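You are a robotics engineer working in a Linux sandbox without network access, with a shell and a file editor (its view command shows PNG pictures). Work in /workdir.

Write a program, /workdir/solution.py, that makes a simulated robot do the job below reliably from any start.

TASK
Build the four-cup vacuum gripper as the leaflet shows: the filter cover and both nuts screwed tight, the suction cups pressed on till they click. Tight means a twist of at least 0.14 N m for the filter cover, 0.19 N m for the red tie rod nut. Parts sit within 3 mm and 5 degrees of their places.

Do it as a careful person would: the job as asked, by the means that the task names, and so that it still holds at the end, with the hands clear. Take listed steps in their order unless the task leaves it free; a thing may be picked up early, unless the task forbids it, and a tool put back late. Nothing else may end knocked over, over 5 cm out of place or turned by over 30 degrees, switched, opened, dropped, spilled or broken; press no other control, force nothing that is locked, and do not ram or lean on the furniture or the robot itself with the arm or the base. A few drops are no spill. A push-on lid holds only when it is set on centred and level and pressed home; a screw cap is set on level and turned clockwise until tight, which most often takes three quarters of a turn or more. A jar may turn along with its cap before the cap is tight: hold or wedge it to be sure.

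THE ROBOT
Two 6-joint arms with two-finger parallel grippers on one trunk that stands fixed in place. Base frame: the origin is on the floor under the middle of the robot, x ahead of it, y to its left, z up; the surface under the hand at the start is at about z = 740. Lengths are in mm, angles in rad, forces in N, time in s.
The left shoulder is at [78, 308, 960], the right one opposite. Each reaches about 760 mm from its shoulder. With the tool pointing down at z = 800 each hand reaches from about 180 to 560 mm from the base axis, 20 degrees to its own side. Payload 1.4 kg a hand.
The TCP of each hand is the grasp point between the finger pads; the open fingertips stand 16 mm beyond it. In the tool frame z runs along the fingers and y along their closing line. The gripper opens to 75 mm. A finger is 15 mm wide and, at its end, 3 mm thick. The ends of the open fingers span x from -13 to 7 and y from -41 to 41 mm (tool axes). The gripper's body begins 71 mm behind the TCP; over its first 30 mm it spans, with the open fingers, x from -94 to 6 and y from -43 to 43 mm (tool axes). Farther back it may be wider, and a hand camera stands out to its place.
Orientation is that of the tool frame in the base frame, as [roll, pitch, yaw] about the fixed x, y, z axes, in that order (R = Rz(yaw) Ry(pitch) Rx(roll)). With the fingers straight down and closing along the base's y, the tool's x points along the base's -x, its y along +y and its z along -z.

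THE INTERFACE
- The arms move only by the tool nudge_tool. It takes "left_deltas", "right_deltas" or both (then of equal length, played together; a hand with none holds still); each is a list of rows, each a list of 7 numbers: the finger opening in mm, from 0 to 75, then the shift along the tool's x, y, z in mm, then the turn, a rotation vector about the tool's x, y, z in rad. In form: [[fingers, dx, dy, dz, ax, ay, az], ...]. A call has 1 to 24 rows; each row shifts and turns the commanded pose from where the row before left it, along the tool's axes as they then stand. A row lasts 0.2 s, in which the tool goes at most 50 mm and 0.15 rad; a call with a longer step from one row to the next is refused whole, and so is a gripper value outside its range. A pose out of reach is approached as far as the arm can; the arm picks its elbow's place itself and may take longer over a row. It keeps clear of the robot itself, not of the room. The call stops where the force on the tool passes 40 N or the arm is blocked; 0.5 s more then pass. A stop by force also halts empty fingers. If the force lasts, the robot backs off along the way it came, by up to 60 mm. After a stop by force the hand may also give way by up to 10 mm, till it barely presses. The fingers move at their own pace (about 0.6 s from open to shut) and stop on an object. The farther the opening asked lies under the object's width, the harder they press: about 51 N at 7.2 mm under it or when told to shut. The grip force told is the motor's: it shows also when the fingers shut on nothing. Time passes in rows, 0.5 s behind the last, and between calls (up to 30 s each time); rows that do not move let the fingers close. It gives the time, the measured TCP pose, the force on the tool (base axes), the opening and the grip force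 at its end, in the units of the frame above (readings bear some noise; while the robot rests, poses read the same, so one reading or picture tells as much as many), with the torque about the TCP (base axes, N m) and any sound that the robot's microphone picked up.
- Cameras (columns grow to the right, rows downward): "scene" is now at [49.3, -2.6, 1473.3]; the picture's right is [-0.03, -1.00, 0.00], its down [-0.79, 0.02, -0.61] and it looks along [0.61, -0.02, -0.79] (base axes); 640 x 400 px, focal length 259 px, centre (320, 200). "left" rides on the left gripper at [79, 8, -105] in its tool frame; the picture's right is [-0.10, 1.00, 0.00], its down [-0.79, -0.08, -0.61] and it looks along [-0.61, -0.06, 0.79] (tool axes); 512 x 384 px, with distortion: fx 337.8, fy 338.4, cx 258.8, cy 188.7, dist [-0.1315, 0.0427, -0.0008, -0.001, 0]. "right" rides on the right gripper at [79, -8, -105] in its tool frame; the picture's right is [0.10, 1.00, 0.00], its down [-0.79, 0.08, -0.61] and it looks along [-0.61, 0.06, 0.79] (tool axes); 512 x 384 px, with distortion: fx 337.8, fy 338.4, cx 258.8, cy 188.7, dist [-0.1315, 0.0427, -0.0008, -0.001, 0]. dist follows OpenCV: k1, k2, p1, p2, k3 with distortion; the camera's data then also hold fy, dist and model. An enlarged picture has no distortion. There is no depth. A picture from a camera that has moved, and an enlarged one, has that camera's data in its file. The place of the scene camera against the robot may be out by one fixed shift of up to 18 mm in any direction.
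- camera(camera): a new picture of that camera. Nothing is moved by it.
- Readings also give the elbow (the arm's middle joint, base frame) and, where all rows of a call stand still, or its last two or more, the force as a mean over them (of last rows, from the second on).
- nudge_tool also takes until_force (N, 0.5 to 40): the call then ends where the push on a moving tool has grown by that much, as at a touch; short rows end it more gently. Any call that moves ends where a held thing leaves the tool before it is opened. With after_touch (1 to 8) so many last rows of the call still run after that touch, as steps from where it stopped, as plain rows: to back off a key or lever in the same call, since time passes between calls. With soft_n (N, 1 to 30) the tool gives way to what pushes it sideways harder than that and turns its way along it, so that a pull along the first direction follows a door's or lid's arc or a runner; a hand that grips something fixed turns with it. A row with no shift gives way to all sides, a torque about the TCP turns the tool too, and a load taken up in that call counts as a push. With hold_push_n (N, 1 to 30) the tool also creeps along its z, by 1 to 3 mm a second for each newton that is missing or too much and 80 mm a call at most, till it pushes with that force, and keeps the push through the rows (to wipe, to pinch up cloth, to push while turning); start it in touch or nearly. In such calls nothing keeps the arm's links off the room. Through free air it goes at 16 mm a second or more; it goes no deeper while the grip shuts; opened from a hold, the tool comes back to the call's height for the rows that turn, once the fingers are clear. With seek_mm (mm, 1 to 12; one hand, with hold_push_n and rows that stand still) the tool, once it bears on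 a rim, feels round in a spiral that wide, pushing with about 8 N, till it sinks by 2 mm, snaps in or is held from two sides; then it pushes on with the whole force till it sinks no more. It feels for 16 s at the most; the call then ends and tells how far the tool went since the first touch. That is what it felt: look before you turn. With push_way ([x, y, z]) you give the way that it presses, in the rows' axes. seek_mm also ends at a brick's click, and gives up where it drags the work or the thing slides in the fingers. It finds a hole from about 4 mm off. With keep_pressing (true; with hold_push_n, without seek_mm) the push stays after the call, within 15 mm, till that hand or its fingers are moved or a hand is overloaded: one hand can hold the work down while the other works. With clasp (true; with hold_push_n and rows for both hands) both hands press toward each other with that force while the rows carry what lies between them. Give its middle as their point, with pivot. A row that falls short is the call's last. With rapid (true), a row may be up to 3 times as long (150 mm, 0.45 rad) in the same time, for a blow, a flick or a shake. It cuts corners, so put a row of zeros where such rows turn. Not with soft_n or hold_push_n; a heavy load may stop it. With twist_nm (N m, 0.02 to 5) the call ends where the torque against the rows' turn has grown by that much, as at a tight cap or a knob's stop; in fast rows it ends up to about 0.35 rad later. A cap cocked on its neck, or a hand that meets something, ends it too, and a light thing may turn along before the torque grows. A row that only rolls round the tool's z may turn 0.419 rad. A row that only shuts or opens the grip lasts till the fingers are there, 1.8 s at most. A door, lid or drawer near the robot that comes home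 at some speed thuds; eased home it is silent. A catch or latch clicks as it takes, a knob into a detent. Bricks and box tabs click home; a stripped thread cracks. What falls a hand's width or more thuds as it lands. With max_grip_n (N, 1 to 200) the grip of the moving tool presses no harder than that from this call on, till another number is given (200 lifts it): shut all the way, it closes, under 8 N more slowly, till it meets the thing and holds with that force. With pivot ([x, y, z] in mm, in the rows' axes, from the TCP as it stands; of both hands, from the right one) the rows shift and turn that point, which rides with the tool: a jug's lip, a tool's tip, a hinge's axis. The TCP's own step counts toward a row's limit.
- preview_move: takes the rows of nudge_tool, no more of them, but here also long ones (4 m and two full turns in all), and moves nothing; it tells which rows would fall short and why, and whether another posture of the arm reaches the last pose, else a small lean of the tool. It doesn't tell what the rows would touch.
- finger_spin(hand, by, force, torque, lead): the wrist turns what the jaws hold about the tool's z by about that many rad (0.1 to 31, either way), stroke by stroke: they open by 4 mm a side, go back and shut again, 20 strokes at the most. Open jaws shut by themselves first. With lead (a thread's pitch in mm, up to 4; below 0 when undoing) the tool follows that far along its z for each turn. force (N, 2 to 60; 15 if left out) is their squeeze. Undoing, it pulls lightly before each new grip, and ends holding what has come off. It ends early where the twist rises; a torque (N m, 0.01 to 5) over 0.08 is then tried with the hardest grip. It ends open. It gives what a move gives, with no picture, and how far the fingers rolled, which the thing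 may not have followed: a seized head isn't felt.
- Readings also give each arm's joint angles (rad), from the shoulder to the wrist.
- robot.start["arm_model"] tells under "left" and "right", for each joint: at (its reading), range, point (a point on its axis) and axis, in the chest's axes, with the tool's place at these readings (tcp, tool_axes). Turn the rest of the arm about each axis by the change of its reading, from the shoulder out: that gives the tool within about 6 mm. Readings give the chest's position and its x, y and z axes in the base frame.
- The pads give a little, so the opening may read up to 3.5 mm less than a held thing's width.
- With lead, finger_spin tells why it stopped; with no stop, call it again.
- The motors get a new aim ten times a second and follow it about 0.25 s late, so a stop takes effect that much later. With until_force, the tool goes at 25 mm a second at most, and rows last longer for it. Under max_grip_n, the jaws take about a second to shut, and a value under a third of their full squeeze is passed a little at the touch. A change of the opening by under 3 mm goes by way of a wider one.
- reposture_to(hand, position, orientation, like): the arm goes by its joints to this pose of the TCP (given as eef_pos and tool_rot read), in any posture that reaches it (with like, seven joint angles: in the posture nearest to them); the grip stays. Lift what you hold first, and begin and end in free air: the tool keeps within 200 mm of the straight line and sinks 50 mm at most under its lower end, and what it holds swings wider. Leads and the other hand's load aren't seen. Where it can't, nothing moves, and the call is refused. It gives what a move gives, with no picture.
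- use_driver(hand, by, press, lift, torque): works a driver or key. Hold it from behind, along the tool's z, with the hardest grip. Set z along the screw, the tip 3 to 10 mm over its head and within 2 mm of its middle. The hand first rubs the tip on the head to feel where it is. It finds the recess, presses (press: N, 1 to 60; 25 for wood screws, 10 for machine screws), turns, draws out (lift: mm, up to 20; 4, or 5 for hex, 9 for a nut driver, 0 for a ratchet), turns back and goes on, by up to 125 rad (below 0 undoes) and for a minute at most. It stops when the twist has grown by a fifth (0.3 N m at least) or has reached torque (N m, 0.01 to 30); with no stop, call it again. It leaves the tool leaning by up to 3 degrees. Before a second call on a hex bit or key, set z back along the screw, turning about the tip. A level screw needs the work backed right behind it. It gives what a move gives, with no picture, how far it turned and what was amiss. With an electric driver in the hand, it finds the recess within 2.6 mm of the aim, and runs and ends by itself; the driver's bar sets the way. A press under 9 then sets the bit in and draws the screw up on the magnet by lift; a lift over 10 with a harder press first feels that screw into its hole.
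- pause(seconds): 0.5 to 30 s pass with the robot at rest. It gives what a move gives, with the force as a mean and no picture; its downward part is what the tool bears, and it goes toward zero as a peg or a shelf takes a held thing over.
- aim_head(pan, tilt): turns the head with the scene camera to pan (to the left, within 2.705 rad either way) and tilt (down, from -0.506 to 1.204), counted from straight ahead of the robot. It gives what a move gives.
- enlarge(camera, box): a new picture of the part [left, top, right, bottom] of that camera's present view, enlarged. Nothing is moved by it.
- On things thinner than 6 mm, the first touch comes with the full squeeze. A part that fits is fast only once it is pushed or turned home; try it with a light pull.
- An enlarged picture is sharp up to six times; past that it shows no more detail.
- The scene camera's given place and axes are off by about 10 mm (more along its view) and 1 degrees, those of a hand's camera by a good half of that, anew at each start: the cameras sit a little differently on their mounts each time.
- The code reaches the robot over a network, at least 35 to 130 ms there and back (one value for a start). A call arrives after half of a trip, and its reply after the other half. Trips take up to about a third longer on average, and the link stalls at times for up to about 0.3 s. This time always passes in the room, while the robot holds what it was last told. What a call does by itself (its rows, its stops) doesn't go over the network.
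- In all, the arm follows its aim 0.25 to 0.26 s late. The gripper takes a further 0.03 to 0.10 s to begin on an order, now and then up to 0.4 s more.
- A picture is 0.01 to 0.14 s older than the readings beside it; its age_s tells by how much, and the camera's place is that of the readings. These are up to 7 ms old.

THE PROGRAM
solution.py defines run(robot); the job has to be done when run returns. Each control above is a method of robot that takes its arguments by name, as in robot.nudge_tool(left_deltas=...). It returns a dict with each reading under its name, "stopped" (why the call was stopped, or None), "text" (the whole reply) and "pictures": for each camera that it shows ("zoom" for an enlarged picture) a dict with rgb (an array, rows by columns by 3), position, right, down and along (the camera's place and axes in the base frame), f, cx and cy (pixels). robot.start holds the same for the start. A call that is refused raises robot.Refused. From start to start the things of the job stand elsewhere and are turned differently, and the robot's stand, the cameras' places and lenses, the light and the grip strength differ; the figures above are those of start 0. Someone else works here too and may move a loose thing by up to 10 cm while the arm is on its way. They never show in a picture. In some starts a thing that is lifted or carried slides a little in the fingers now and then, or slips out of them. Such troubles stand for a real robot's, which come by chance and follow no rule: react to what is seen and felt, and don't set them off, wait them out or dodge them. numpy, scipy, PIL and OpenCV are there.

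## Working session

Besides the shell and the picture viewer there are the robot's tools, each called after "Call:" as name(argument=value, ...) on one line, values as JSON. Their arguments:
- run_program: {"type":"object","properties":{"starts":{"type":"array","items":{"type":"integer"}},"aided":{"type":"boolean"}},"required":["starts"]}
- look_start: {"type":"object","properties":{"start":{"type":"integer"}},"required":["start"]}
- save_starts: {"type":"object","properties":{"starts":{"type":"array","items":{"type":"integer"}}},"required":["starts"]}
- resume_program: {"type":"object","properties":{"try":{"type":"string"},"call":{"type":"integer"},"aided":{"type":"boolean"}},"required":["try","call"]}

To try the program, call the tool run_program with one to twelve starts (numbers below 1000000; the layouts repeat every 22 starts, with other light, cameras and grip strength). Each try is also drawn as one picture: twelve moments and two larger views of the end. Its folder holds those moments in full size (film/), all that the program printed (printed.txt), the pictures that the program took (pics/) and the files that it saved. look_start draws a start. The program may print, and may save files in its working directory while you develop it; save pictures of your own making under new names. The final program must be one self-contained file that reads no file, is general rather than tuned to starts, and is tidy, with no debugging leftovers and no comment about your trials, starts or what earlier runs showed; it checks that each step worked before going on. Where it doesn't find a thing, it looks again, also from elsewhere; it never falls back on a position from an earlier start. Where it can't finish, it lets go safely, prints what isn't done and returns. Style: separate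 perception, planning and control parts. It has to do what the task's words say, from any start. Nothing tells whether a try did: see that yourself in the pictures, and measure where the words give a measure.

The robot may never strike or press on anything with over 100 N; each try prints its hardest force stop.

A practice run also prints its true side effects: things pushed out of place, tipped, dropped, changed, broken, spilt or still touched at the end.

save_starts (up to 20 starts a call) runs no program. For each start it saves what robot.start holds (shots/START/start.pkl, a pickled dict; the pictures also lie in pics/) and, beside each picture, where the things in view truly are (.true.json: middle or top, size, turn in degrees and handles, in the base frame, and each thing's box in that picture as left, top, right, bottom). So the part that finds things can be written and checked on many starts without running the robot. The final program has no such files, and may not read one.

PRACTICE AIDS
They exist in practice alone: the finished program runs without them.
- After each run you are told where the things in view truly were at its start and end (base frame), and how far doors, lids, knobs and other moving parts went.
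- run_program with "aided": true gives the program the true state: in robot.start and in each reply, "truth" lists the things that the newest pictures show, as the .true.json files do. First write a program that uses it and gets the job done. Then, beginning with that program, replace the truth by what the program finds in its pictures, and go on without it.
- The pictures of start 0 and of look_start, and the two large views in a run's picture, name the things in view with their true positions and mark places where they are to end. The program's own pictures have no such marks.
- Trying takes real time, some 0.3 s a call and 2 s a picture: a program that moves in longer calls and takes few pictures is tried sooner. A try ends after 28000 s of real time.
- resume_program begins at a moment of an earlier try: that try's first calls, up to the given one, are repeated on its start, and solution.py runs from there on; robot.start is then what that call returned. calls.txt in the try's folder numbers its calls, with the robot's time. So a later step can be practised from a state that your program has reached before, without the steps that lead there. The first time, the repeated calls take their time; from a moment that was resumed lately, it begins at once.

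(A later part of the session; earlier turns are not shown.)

```bash
cd /workdir && ls && wc -l src/*.py && cat mk.sh rs.sh && cat src/a_base.py src/b_solids.py
```

```text
__pycache__
dev.py
exp
mk.sh
models0.py
mont.py
pics
py
rs.sh
runs
shapefit.py
shots
solution.py
src
start0
tmp
   186 src/a_base.py
   176 src/b_solids.py
   181 src/c_parts.py
   215 src/d_view.py
   387 src/e_find.py
   116 src/f_calibrate.py
   158 src/g_world.py
   399 src/h_plan.py
   189 src/i_control.py
   243 src/j_job.py
   275 src/k_build.py
  2525 total
#!/bin/bash
cat "$@" > /workdir/solution.py
#!/bin/bash
# rs.sh state.pkl exp.py : builds a solution that resumes from a state
cd /workdir; cat src/*.py exp/hooks.py > solution.py
python3 -c "
import sys,zlib,base64;print('BLOB=',repr(base64.b64encode(zlib.compress(open('$1','rb').read())).decode()))" >> solution.py
shift; cat "$@" >> solution.py
"""Builds the four-cup vacuum gripper of the leaflet with two arms and three cameras."""
import collections
import functools
import itertools
import math

import cv2
import numpy as np
from scipy.optimize import least_squares
from scipy.spatial import ConvexHull
from scipy.spatial.distance import cdist
from scipy.spatial.transform import Rotation

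# ======================================================================================
# Geometry helpers
# ======================================================================================

UP = np.array([0.0, 0.0, 1.0])
RAD = math.pi / 180


def vec(*values):
    return np.array(values, float)


def unit(v):
    return np.asarray(v, float) / max(np.linalg.norm(v), 1e-12)


def norm(v):
    return float(np.linalg.norm(v))


def wrap(angle):
    return (angle + math.pi) % (2 * math.pi) - math.pi


def rot(rotvec):
    return cv2.Rodrigues(np.asarray(rotvec, float).reshape(3, 1))[0]


def rotvec(matrix):
    return Rotation.from_matrix(matrix).as_rotvec()


def rot_z(angle):
    c, s = math.cos(angle), math.sin(angle)
    return np.array([[c, -s, 0], [s, c, 0], [0, 0, 1.0]])


def rot_y(angle):
    c, s = math.cos(angle), math.sin(angle)
    return np.array([[c, 0, s], [0, 1.0, 0], [-s, 0, c]])


def rot_x(angle):
    c, s = math.cos(angle), math.sin(angle)
    return np.array([[1.0, 0, 0], [0, c, -s], [0, s, c]])


def angle_between(a, b):
    return math.atan2(norm(np.cross(a, b)), float(np.dot(a, b)))


def turn_onto(a, b):
    """The smallest rotation that takes direction a to direction b."""
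    axis = np.cross(a, b)
    if norm(axis) < 1e-9:
        axis = np.cross(a, vec(1, 0.01, 0.02))
    return rot(unit(axis) * angle_between(a, b))


def heading(angle):
    return vec(math.cos(angle), math.sin(angle), 0)


def azimuth(v):
    return math.atan2(v[1], v[0])


class Pose:
    """A rigid transform: rotation matrix R and position p."""

    def __init__(self, R=None, p=None):
        self.R = np.eye(3) if R is None else np.array(R, float)
        self.p = np.zeros(3) if p is None else np.array(p, float)

    def __mul__(self, other):
        return Pose(self.R @ other.R, self.R @ other.p + self.p)

    def __call__(self, points):
        return np.asarray(points, float) @ self.R.T + self.p

    @property
    def axis(self):
        return self.R[:, 2]

    @property
    def yaw(self):
        return azimuth(self.R[:, 0])

    def inv(self):
        return Pose(self.R.T, -self.R.T @ self.p)

    def shifted(self, shift):
        return Pose(self.R, self.p + shift)

    def nudged(self, twist):
        """Shifted by twist[:3] and turned about its own origin by twist[3:], in the outer axes."""
        return Pose(rot(twist[3:]) @ self.R, self.p + twist[:3])

    def turned_about(self, R, point):
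        return Pose(R @ self.R, R @ (self.p - point) + point)

    def twist_to(self, other):
        return np.r_[other.p - self.p, rotvec(other.R @ self.R.T)]


def tool_axes(direction, lean):
    """Tool orientation with a level closing line: the fingers point down, leaning by `lean`
    toward the azimuth `direction`, and the camera sits on the side opposite to `direction`."""
    return rot_z(direction) @ rot_y(-lean) @ np.diag([-1.0, 1.0, -1.0])


# ======================================================================================
# Arm kinematics
# ======================================================================================

SIDE = {'left': 1.0, 'right': -1.0}
SHOULDER_X, SHOULDER_Y, SHOULDER_Z, SHOULDER_OUT = 60.0, 300.0, 960.0, 20.0
UPPER_ARM, FOREARM, WRIST_DROP = 264.0, (245.0, 60.0), 74.0
TOOL_OFFSET, TOOL_LENGTH = 44.0, 166.3
JOINT_LOW = vec(-1.3, -1.2, 0.33, -1.535, 0.2, -2.059)
JOINT_HIGH = vec(1.7, 2.0, 2.9, 1.535, 2.94, 2.059)
JOINT_STIFFNESS = vec(80, 80, 80, 10, 10, 10)


def shoulder(hand):
    return vec(SHOULDER_X, SIDE[hand] * SHOULDER_Y, SHOULDER_Z)


def arm_frames(hand, q):
    """The frames behind the six joints, and the tool pose last."""
    s = SIDE[hand]
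    steps = [Pose(rot_z(-s * q[0]), shoulder(hand)),
             Pose(rot_y(q[1]), (SHOULDER_OUT, 0, 0)),
             Pose(rot_y(q[2] - math.pi / 2), (0, 0, UPPER_ARM)),
             Pose(rot_y(q[3] - math.pi / 2), (FOREARM[0], 0, FOREARM[1])),
             Pose(rot_x(s * (q[4] - math.pi / 2)), (0, 0, -WRIST_DROP)),
             Pose(rot_z(s * q[5])),
             Pose(np.diag([-1.0, 1.0, -1.0]), (-TOOL_OFFSET, 0, -TOOL_LENGTH))]
    return list(itertools.accumulate(steps, lambda a, b: a * b))


def tool_pose(hand, q):
    return arm_frames(hand, q)[-1]


def joints_for(hand, R, p):
    """Elbow-up joint angles for one tool pose or a stack of them, whatever their limits; NaN where the arm is too short."""
    s = SIDE[hand]
    wrist = R @ (-TOOL_OFFSET, 0, -TOOL_LENGTH) + p - shoulder(hand)
    swing = np.arctan2(wrist[..., 1], wrist[..., 0])
    cos, sin = np.cos(swing)[..., None], np.sin(swing)[..., None]
    ahead, aside = cos * R[..., 0, :] + sin * R[..., 1, :], cos * R[..., 1, :] - sin * R[..., 0, :]
    pitch = np.arctan2(-ahead[..., 2], -R[..., 2, 2])
    side_tilt, roll = np.arcsin(np.clip(aside[..., 2], -1, 1)), np.arctan2(-aside[..., 0], aside[..., 1])
    x = np.hypot(wrist[..., 0], wrist[..., 1]) - SHOULDER_OUT + WRIST_DROP * np.sin(pitch)
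    z = wrist[..., 2] + WRIST_DROP * np.cos(pitch)
    span, forearm = np.hypot(x, z), math.hypot(*FOREARM)
    span = np.where((span > 100) & (span < UPPER_ARM + forearm), span, np.nan)
    upper = np.arctan2(x, z) - np.arccos((UPPER_ARM ** 2 + span ** 2 - forearm ** 2) / (2 * UPPER_ARM * span))
    lower = math.atan2(FOREARM[1], FOREARM[0]) - np.arctan2(z - UPPER_ARM * np.cos(upper), x - UPPER_ARM * np.sin(upper))
    return np.stack([-s * swing, upper, lower - upper + math.pi / 2, wrap(pitch - lower + math.pi / 2),
                     s * side_tilt + math.pi / 2, s * roll], axis=-1)


def joint_slack(q):
    """How far the joint that is nearest to a limit is from it; negative beyond the limits or out of reach."""
    return np.nan_to_num(np.minimum(q - JOINT_LOW, JOINT_HIGH - q).min(-1), nan=-1.0)


def giving(hand, q, force):
    """How far the soft joints give way under a force at the TCP."""
    jacobian = np.array([tool_pose(hand, q + 1e-3 * step).p - tool_pose(hand, q).p for step in np.eye(6)])
    return jacobian @ force / JOINT_STIFFNESS


# ======================================================================================
# Solid models: what the parts look like from a given eye point
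# ======================================================================================

NOTHING, GREEN, BEIGE, METAL, MIRROR, WIRE, WHITE, HOLE, BLACK, BRASS, RED, TEAL, BLUE, PAPER = range(14)


class Shape:
    """A rigid solid made of upright cones and convex blocks, with the edges a camera can see."""

    def __init__(self):
        self.cones, self.blocks, self.rings, self.lines = [], [], [], []
        self._tables = None

    def lathe(self, profile, material, at=(0.0, 0.0), smooth=()):
        """A solid of revolution. The profile runs outward, up and inward again as (r, z) or
        (r, z, material of the stretch that ends there); corners listed in smooth show no ring."""
        for k, (a, b) in enumerate(zip(profile, profile[1:])):
            self.cones.append((*at, a[0], a[1], b[0], b[1], b[2] if len(b) > 2 else material))
        for k, corner in enumerate(profile):
            if corner[0] > 0 and k not in smooth:
                self.rings.append((*at, corner[0], corner[1]))
        return self

    def block(self, corners, material):
        hull = ConvexHull(np.array(corners, float))
        self.blocks.append((np.unique(hull.equations.round(6), axis=0), material, hull.points[hull.vertices]))
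        return self

    def prism(self, outline, z0, z1, material, sharp=True):
        self.block([(x, y, z) for x, y in outline for z in (z0, z1)], material)
        for a, b in zip(outline, outline[1:] + outline[:1]):
            self.lines += [((*a, z), (*b, z)) for z in (z0, z1)]
            if sharp:
                self.lines.append(((*a, z0), (*a, z1)))
        return self

    def box(self, length, width, z0, z1, material):
        x, y = length / 2, width / 2
        return self.prism([(-x, -y), (x, -y), (x, y), (-x, y)], z0, z1, material)

    def bore(self, x, radius, z, material=HOLE):
        """A hole in a flat top, seen as a dark disc."""
        return self.lathe([(radius, z + 0.02), (0, z + 0.02)], material, (x, 0.0))

    def join(self, other, shift):
        x, y, z = shift
        self.cones += [tuple(np.add(cone, (x, y, 0, z, 0, z, 0))) for cone in other.cones]
        self.rings += [tuple(np.add(ring, (x, y, 0, z))) for ring in other.rings]
        self.lines += [np.add(line, shift) for line in other.lines]
        for _, material, corners in other.blocks:
            self.block(corners + shift, material)
        return self

    @property
    def tables(self):
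        if self._tables is None:
            cones = np.array(self.cones, float).reshape(-1, 7)
            points = [b[2] for b in self.blocks] + [np.array(l, float) for l in self.lines]
            for sx, sy in ((1, 0), (-1, 0), (0, 1), (0, -1)):
                for r, z in ((2, 3), (4, 5)):
                    points.append(np.c_[cones[:, 0] + sx * cones[:, r], cones[:, 1] + sy * cones[:, r], cones[:, z]])
            points = np.concatenate(points)
            middle = (points.min(0) + points.max(0)) / 2
            self._tables = cones, middle, np.linalg.norm(points - middle, axis=1).max() * 1.05 + 1, points
        return self._tables

    @property
    def middle(self):
        return self.tables[1]

    @property
    def radius(self):
        return self.tables[2]

    @property
    def extremes(self):
        return self.tables[3]

    def box_corners(self):
        return np.array(list(itertools.product(*zip(self.extremes.min(0), self.extremes.max(0)))))

    def pieces(self):
        """The corners of convex pieces that together cover the solid."""
        circle = np.array([heading(k * math.pi / 8) for k in range(16)])
        return [block[2] for block in self.blocks] + [
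            np.r_[(x, y, z0) + r0 * circle, (x, y, z1) + r1 * circle] for x, y, r0, z0, r1, z1, _ in self.cones if z1 > z0]

    def cast(self, eye, rays):
        """Distance along each unit ray to the solid (inf where it misses) and the material hit."""
        cones, middle, radius, _ = self.tables
        depth, material = np.full(len(rays), np.inf), np.zeros(len(rays), int)
        ahead = rays @ (middle - eye)
        near = np.flatnonzero((norm(middle - eye) ** 2 - ahead ** 2 < radius ** 2) & (ahead > -radius))
        if not len(near):
            return depth, material
        d = rays[near]
        hits, kinds = [], []
        with np.errstate(all='ignore'):
            if len(cones):
                cx, cy, r0, z0, r1, z1, kind = cones.T
                ox, oy, dx, dy, dz = eye[0] - cx, eye[1] - cy, d[:, :1], d[:, 1:2], d[:, 2:]
                flat = np.abs(z1 - z0) < 1e-6
                slope = (r1 - r0) / np.where(flat, 1, z1 - z0)
                r_eye = r0 + slope * (eye[2] - z0)
                a = dx * dx + dy * dy - (slope * dz) ** 2
                b = ox * dx + oy * dy - r_eye * slope * dz
                root = np.sqrt(b * b - a * (ox * ox + oy * oy - r_eye ** 2))
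                best = np.full(a.shape, np.inf)
                for t in ((-b - root) / a, (-b + root) / a):
                    z = eye[2] + t * dz
                    best = np.where((t > 0) & ((z - z0) * (z - z1) <= 0) & (t < best), t, best)
                t = (z0 - eye[2]) / dz
                r = np.hypot(ox + t * dx, oy + t * dy)
                hits.append(np.where(flat, np.where((t > 0) & ((r - r0) * (r - r1) <= 0), t, np.inf), best))
                kinds += list(kind.astype(int))
            for planes, kind, _ in self.blocks:
                rate = d @ planes[:, :3].T
                t = -(planes[:, :3] @ eye + planes[:, 3]) / np.where(rate == 0, 1e-12, rate)
                enter, leave = np.where(rate < 0, t, -np.inf).max(1), np.where(rate >= 0, t, np.inf).min(1)
                hits.append(np.where((enter < leave) & (enter > 0), enter, np.inf)[:, None])
                kinds.append(kind)
        hits = np.concatenate(hits, axis=1)
        first = hits.argmin(1)
        depth[near] = hits[np.arange(len(near)), first]
        material[near] = np.where(np.isfinite(depth[near]), np.array(kinds)[first], NOTHING)
        return depth, material

    def edges(self, eye, spacing):
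        """Points about `spacing` apart on all creases and outlines, and their tangents."""
        lines = list(self.lines)
        for cx, cy, r0, z0, r1, z1, _ in self.cones:
            if z1 - z0 < 1.5:
                continue
            away = math.hypot(eye[0] - cx, eye[1] - cy)
            cosine = (r0 + (r1 - r0) / (z1 - z0) * (eye[2] - z0)) / max(away, 1e-6)
            if abs(cosine) < 1:
                for turn in (math.acos(cosine), -math.acos(cosine)):
                    c, s, _ = heading(math.atan2(eye[1] - cy, eye[0] - cx) + turn)
                    lines.append(((cx + r0 * c, cy + r0 * s, z0), (cx + r1 * c, cy + r1 * s, z1)))
        points, tangents = [], []
        if lines:
            ends = np.array(lines, float)
            span = ends[:, 1] - ends[:, 0]
            length = np.linalg.norm(span, axis=1)
            which, share = spread(length / spacing, 1)
            points.append(ends[which, 0] + share[:, None] * span[which])
            tangents.append((span / length[:, None])[which])
        if self.rings:
            rings = np.array(self.rings, float)
            which, share = spread(2 * math.pi * rings[:, 2] / spacing, 10)
            (cx, cy, r, z), c, s = rings[which].T, np.cos(2 * math.pi * share), np.sin(2 * math.pi * share)
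            points.append(np.c_[cx + r * c, cy + r * s, z])
            tangents.append(np.c_[-s, c, 0 * c])
        return np.concatenate(points), np.concatenate(tangents)


def spread(amounts, least):
    """For each curve so many evenly spread samples: the curve's index and the share along it."""
    counts = np.maximum(np.round(amounts).astype(int), least)
    which = np.repeat(np.arange(len(counts)), counts)
    return which, (np.arange(len(which)) - np.repeat(np.cumsum(counts) - counts, counts) + 0.5) / counts[which]


def cast_all(bodies, eye, rays):
    """The first hit of each ray among (shape, pose) pairs: distance, material, index of the body."""
    depth, material, owner = np.full(len(rays), np.inf), np.zeros(len(rays), int), np.full(len(rays), -1)
    for k, (shape, pose) in enumerate(bodies):
        d, m = shape.cast(pose.R.T @ (eye - pose.p), rays @ pose.R)
        nearer = d < depth
        depth[nearer], material[nearer], owner[nearer] = d[nearer], m[nearer], k
    return depth, material, owner
```

```bash
cd /workdir && cat src/c_parts.py
```

```text
# ======================================================================================
# The kit: its parts, its two boards, the places of the leaflet, and the robot's hand
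# ======================================================================================

TABLE_Z = 740.0
ROD_X, ROD_TOP, STATIONS = 80.0, 112.0, (-40.0, 40.0, -120.0, 120.0)
BOARD_SIZE, BOARD_TOP = vec(280, 240), 8.0


class Kind:
    """A sort of thing; a round one has its foot at the origin and its axis along z.

    grip         (z, width) of the place where it is held from its top; side_grip, low_grip: from its side, from its foot
    grip_play    how far above that place the fingers may hold it
    free_fall    how far above its seat it may be let go
    waist        (z, height above the ground, tilt) of the point that it rests about when it lies on its side
    steadiness   how far it may be tilted and still settle upright
    torque       the twist from which on it counts as tight, if it has a thread
    squeeze      the force that it is held with
    weight       in N, where it bends the arm
    """

    def __init__(self, name, shape, material, grip=None, waist=None, reversible=False, low_grip=None, side_grip=None,
                 grip_play=3.5, free_fall=3.5, steadiness=12, torque=0.0, squeeze=20.0, weight=0.0):
        self.name, self.shape, self.material, self.waist, self.reversible = name, shape, material, waist, reversible
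        self.grip, self.side_grip, self.low_grip = grip, side_grip or grip, low_grip or side_grip or grip
        self.grip_play, self.free_fall = grip_play, free_fall
        self.steadiness, self.topple_cost, self.torque = steadiness * RAD, 0.5 * (steadiness < 5), torque
        self.squeeze, self.weight = squeeze, weight
        self.height = float(shape.extremes[:, 2].max())

    @property
    def round(self):
        return self.waist is not None

    def grip_place(self, slant):
        """Where it is held by fingers at this angle to its axis."""
        return self.grip if abs(slant) < 57 * RAD else self.side_grip if abs(slant) < 117 * RAD else self.low_grip

    def upright(self, spot, yaw=0.0):
        return Pose(rot_z(yaw), spot)

    def inverted(self, spot):
        return Pose(rot_y(math.pi), spot + self.height * UP)

    def lying(self, spot, yaw):
        z, height, tilt = self.waist
        R = rot_z(yaw) @ rot_y(tilt * RAD)
        return Pose(R, spot + height * UP - z * R[:, 2])


def flange_shape():
    plate = [(88 + 12 * math.cos(a), 13 + 12 * math.sin(a)) for a in np.linspace(0, 90, 5) * RAD]
    quarter = plate + [(52 * math.cos(a), 52 * math.sin(a)) for a in np.linspace(28.7, 90, 9) * RAD]
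    half = quarter + [(-x, y) for x, y in quarter[-2::-1]]
    rim = half + [(-x, -y) for x, y in half]
    shape = Shape().block([(sx * x, sy * y, z) for x, y in plate for sx in (1, -1) for sy in (1, -1) for z in (0, 12)], METAL)
    shape.lathe([(52, 0), (52, 12), (0, 12)], METAL, smooth=(0, 1)).box(72, 38, 12, 28, BLUE)
    shape.lines += [((*a, z), (*b, z)) for a, b in zip(rim, rim[1:] + rim[:1]) for z in (0, 12)]
    shape.lathe([(11.8, 28), (11.8, 34), (10.2, 34), (9, 32.7), (9, 28.1, HOLE), (0, 28.1, HOLE)], BRASS, smooth=(2, 4))
    for x in (-ROD_X, ROD_X):
        shape.lathe([(4, 12), (4, 101), (4.3, 101), (4.3, 110.5), (3, ROD_TOP), (0, ROD_TOP)], MIRROR, (x, 0), smooth=(1, 2, 3))
    for at in itertools.product((-25, 25), (-35, 35)):
        shape.lathe([(3.5, 12), (2.1, 14), (0, 14)], HOLE, at, smooth=(1,))
    return shape


def carrier_shape():
    shape = Shape().box(270, 32, 0, 10, BLACK)
    for x in (-ROD_X, ROD_X):
        shape.lathe([(11, 10), (11, 36), (4.6, 36), (0, 36)], BLACK, (x, 0))
    for x in STATIONS:
        shape.lathe([(6.45, 10), (6.45, 17.5), (5.6, 17.5), (4.35, 16.1), (0, 16, HOLE)], BRASS, (x, 0), smooth=(2,))
    return shape


def keeper_shape():
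    shape = Shape().box(270, 28, 0, 8, METAL)
    for x in (-ROD_X, ROD_X) + STATIONS:
        shape.bore(x, 6.8 if x in STATIONS else 4.7, 8)
    return shape


def board_shape(material, pegs, sockets=()):
    shape = Shape().box(*BOARD_SIZE, 0, BOARD_TOP, material)
    for x, y, radius, top in pegs:
        shape.lathe([(radius, BOARD_TOP), (radius, top), (0, top)], METAL, (x, y))
    for at in sockets:
        shape.lathe([(9.5, BOARD_TOP), (9.5, 26), (4.5, 26), (0, 26, HOLE)], METAL, at)
    return shape


def leaflet_shape():
    sheet = Pose(rot_y(25 * RAD))([(0, -212, 1), (0, 212, 1), (0, 212, 305), (0, -212, 305)])
    shape = Shape().block(np.r_[sheet, sheet + (3, 0, -1)], PAPER)
    shape.lines += [(sheet[k - 1], sheet[k]) for k in range(4)]
    return shape


PEG_ROWS = (-87, -29, 29, 87)
BOARDS = [Kind('green board', board_shape(GREEN, [(100, -80, 3.3, 22), (40, -80, 3.3, 22), (-20, -80, 3.3, 18)]), GREEN),
          Kind('beige board', board_shape(BEIGE, [(35, y, 6, 13) for y in PEG_ROWS] + [(-30, y, 3, 14) for y in PEG_ROWS]
                                          + [(-92, y, 3.3, 18) for y in (-40, 40)], [(100, y) for y in PEG_ROWS]), BEIGE)]
LEAFLET = Kind('leaflet', leaflet_shape(), PAPER)
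FLANGE = Kind('flange', flange_shape(), BLUE, (35, 23.6), steadiness=3, squeeze=60.0, weight=6.9)
CARRIER = Kind('carrier bar', carrier_shape(), BLACK, (7, 32), grip_play=4, free_fall=5, steadiness=3, squeeze=60.0, weight=1.3)
KEEPER = Kind('keeper bar', keeper_shape(), METAL, (7, 28), grip_play=4, free_fall=5, steadiness=3, squeeze=60.0, weight=0.8)
FILTER = Kind('filter element', Shape().lathe(
    [(0, 0, HOLE), (4, 0, HOLE), (7.7, 0), (7.7, 2), (8.35, 2), (8.35, 24), (7.7, 24), (7.7, 26), (4, 26), (0, 26, HOLE)],
    WHITE, smooth=(3, 4, 5, 6)), WHITE, (22, 16.2), (13, 8.2, 90), reversible=True)
COVER = Kind('filter cover', Shape().lathe(
    [(0, 0), (12.4, 0, HOLE), (15.5, 0), (15.5, 3), (15.9, 3), (15.9, 18.5), (15.5, 18.5), (15.3, 21), (13.5, 23.5), (0, 23.5)],
    BRASS, smooth=(3, 4, 5, 6, 7)), BRASS, (15, 31.5), (11, 15.8, 90), torque=0.14)
SPACER = Kind('spacer', Shape().lathe(
    [(0, 0), (4.5, 0, HOLE), (10.9, 0), (10.9, 44, MIRROR), (5.75, 44), (4.5, 42.9), (0, 42.9, HOLE)],
    METAL), METAL, (36, 21.6), (22, 10.9, 90), reversible=True, free_fall=20, steadiness=6)
SPRING = Kind('spring', Shape().lathe(
    [(6.95, 1), (8.7, 1), (8.7, 19), (6.95, 19), (6.95, 1)], WIRE, smooth=(0, 4)), WIRE, (13, 17.4), (10, 8.7, 90), reversible=True)
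PLUNGER = Kind('plunger', Shape().lathe(
    [(0, 0), (4, 0, MIRROR), (4, 32.2, MIRROR), (10, 32.2), (10, 37.3), (6, 37.3), (6, 50.9), (4.65, 52.4),
     (3.5, 52.4), (3.5, 59.2), (2.3, 60.5), (0, 60.5)], BRASS), BRASS, (47.5, 12), (34.5, 10.2, 85), side_grip=(34.7, 20), steadiness=3)
NUT = Kind('nut', Shape().lathe(
    [(0, 0), (4.3, 0, HOLE), (9, 0), (9, 3), (7.5, 3), (7.5, 18.7), (12.8, 18.7), (12.8, 30.2), (12, 31), (0, 31)],
    RED, smooth=(7,)), RED, (25, 25.2), (19, 12.7, 85), torque=0.19)
CUP = Kind('suction cup', Shape().lathe(
    [(0, 0), (3.7, 0, HOLE), (9, 0), (9, 10.2), (8, 11.2), (13.5, 15), (8.1, 18), (16, 23.9), (15.7, 25), (0, 23)],
    TEAL, smooth=(4, 6)), TEAL, (21, 32), (15, 12.9, 72), low_grip=(13.5, 27))


class Slot:
    """The place of one part in the frame of the flange, and the height from which on it is a close fit."""

    def __init__(self, kind, x, z, mouth):
        self.kind, self.at, self.depth = kind, vec(x, 0, z), mouth - z


SLOTS = ([Slot(FILTER, 0, 20, 34), Slot(COVER, 0, 28, 34)]
         + [Slot(SPACER, x, 12, ROD_TOP) for x in (-ROD_X, ROD_X)] + [Slot(CARRIER, 0, 56, ROD_TOP)]
         + [Slot(SPRING, x, 66, 73.5) for x in STATIONS] + [Slot(PLUNGER, x, 53.3, 73.5) for x in STATIONS]
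         + [Slot(KEEPER, 0, 92, ROD_TOP)] + [Slot(NUT, x, 100, ROD_TOP) for x in (-ROD_X, ROD_X)]
         + [Slot(CUP, x, 105.7, 113.8) for x in STATIONS])

PAD = vec(-1, 0, 9.5)

# Sections through a finger, in the tool frame: z, near x, far x, thickness, and how far the inner
# face falls back at the near and at the far edge.
FINGER = [(16, 6, -6.7, 2.8, 0, 0), (-11, 6.1, -28.9, 7.6, 0, 0.7), (-44.5, 6.3, -60.6, 21.7, 2, 3.2),
          (-52, 7, -96, 27, 2.5, 4), (-72, 7, -96, 27, 2.5, 4)]


def nominal_mount(hand):
    s = SIDE[hand]
    axes = np.array([[-0.097 * s, 0.995, 0], [-0.787, -0.077 * s, -0.612], [-0.609, -0.06 * s, 0.791]])
    return Pose(Rotation.from_matrix(axes.T).as_matrix(), (79, 8 * s, -105))


def finger_sections(opening, side, margin=0.0):
    return [[(x, side * (opening / 2 + y), z + margin)
             for x, y in ((near + margin, inner - margin), (near + margin, thick + margin),
                          (far - margin, thick + margin), (far - margin, back - margin))]
            for z, near, far, thick, inner, back in FINGER]


def finger_shape(opening, sections=3, margin=0.0):
    """Both fingers in the tool frame, with those of their edges that stand out in the hand's picture."""
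    shape = Shape()
    for side in (-1, 1):
        corners = finger_sections(opening, side, margin)[:sections]
        for a, b in zip(corners, corners[1:]):
            shape.block(a + b, BLACK)
            shape.lines += [(a[1], b[1]), (a[3], b[3])]
        shape.lines += [(corners[0][0], corners[0][1]), (corners[0][0], corners[0][3])]
    return shape


def hand_shape(opening, margin):
    """All of the hand that hides things from its camera."""
    rack = list(itertools.product((-96, 7 + margin), (-70, 70), (-59 + margin, -90)))
    return finger_shape(opening, len(FINGER), margin).block(rack, BLACK)
```

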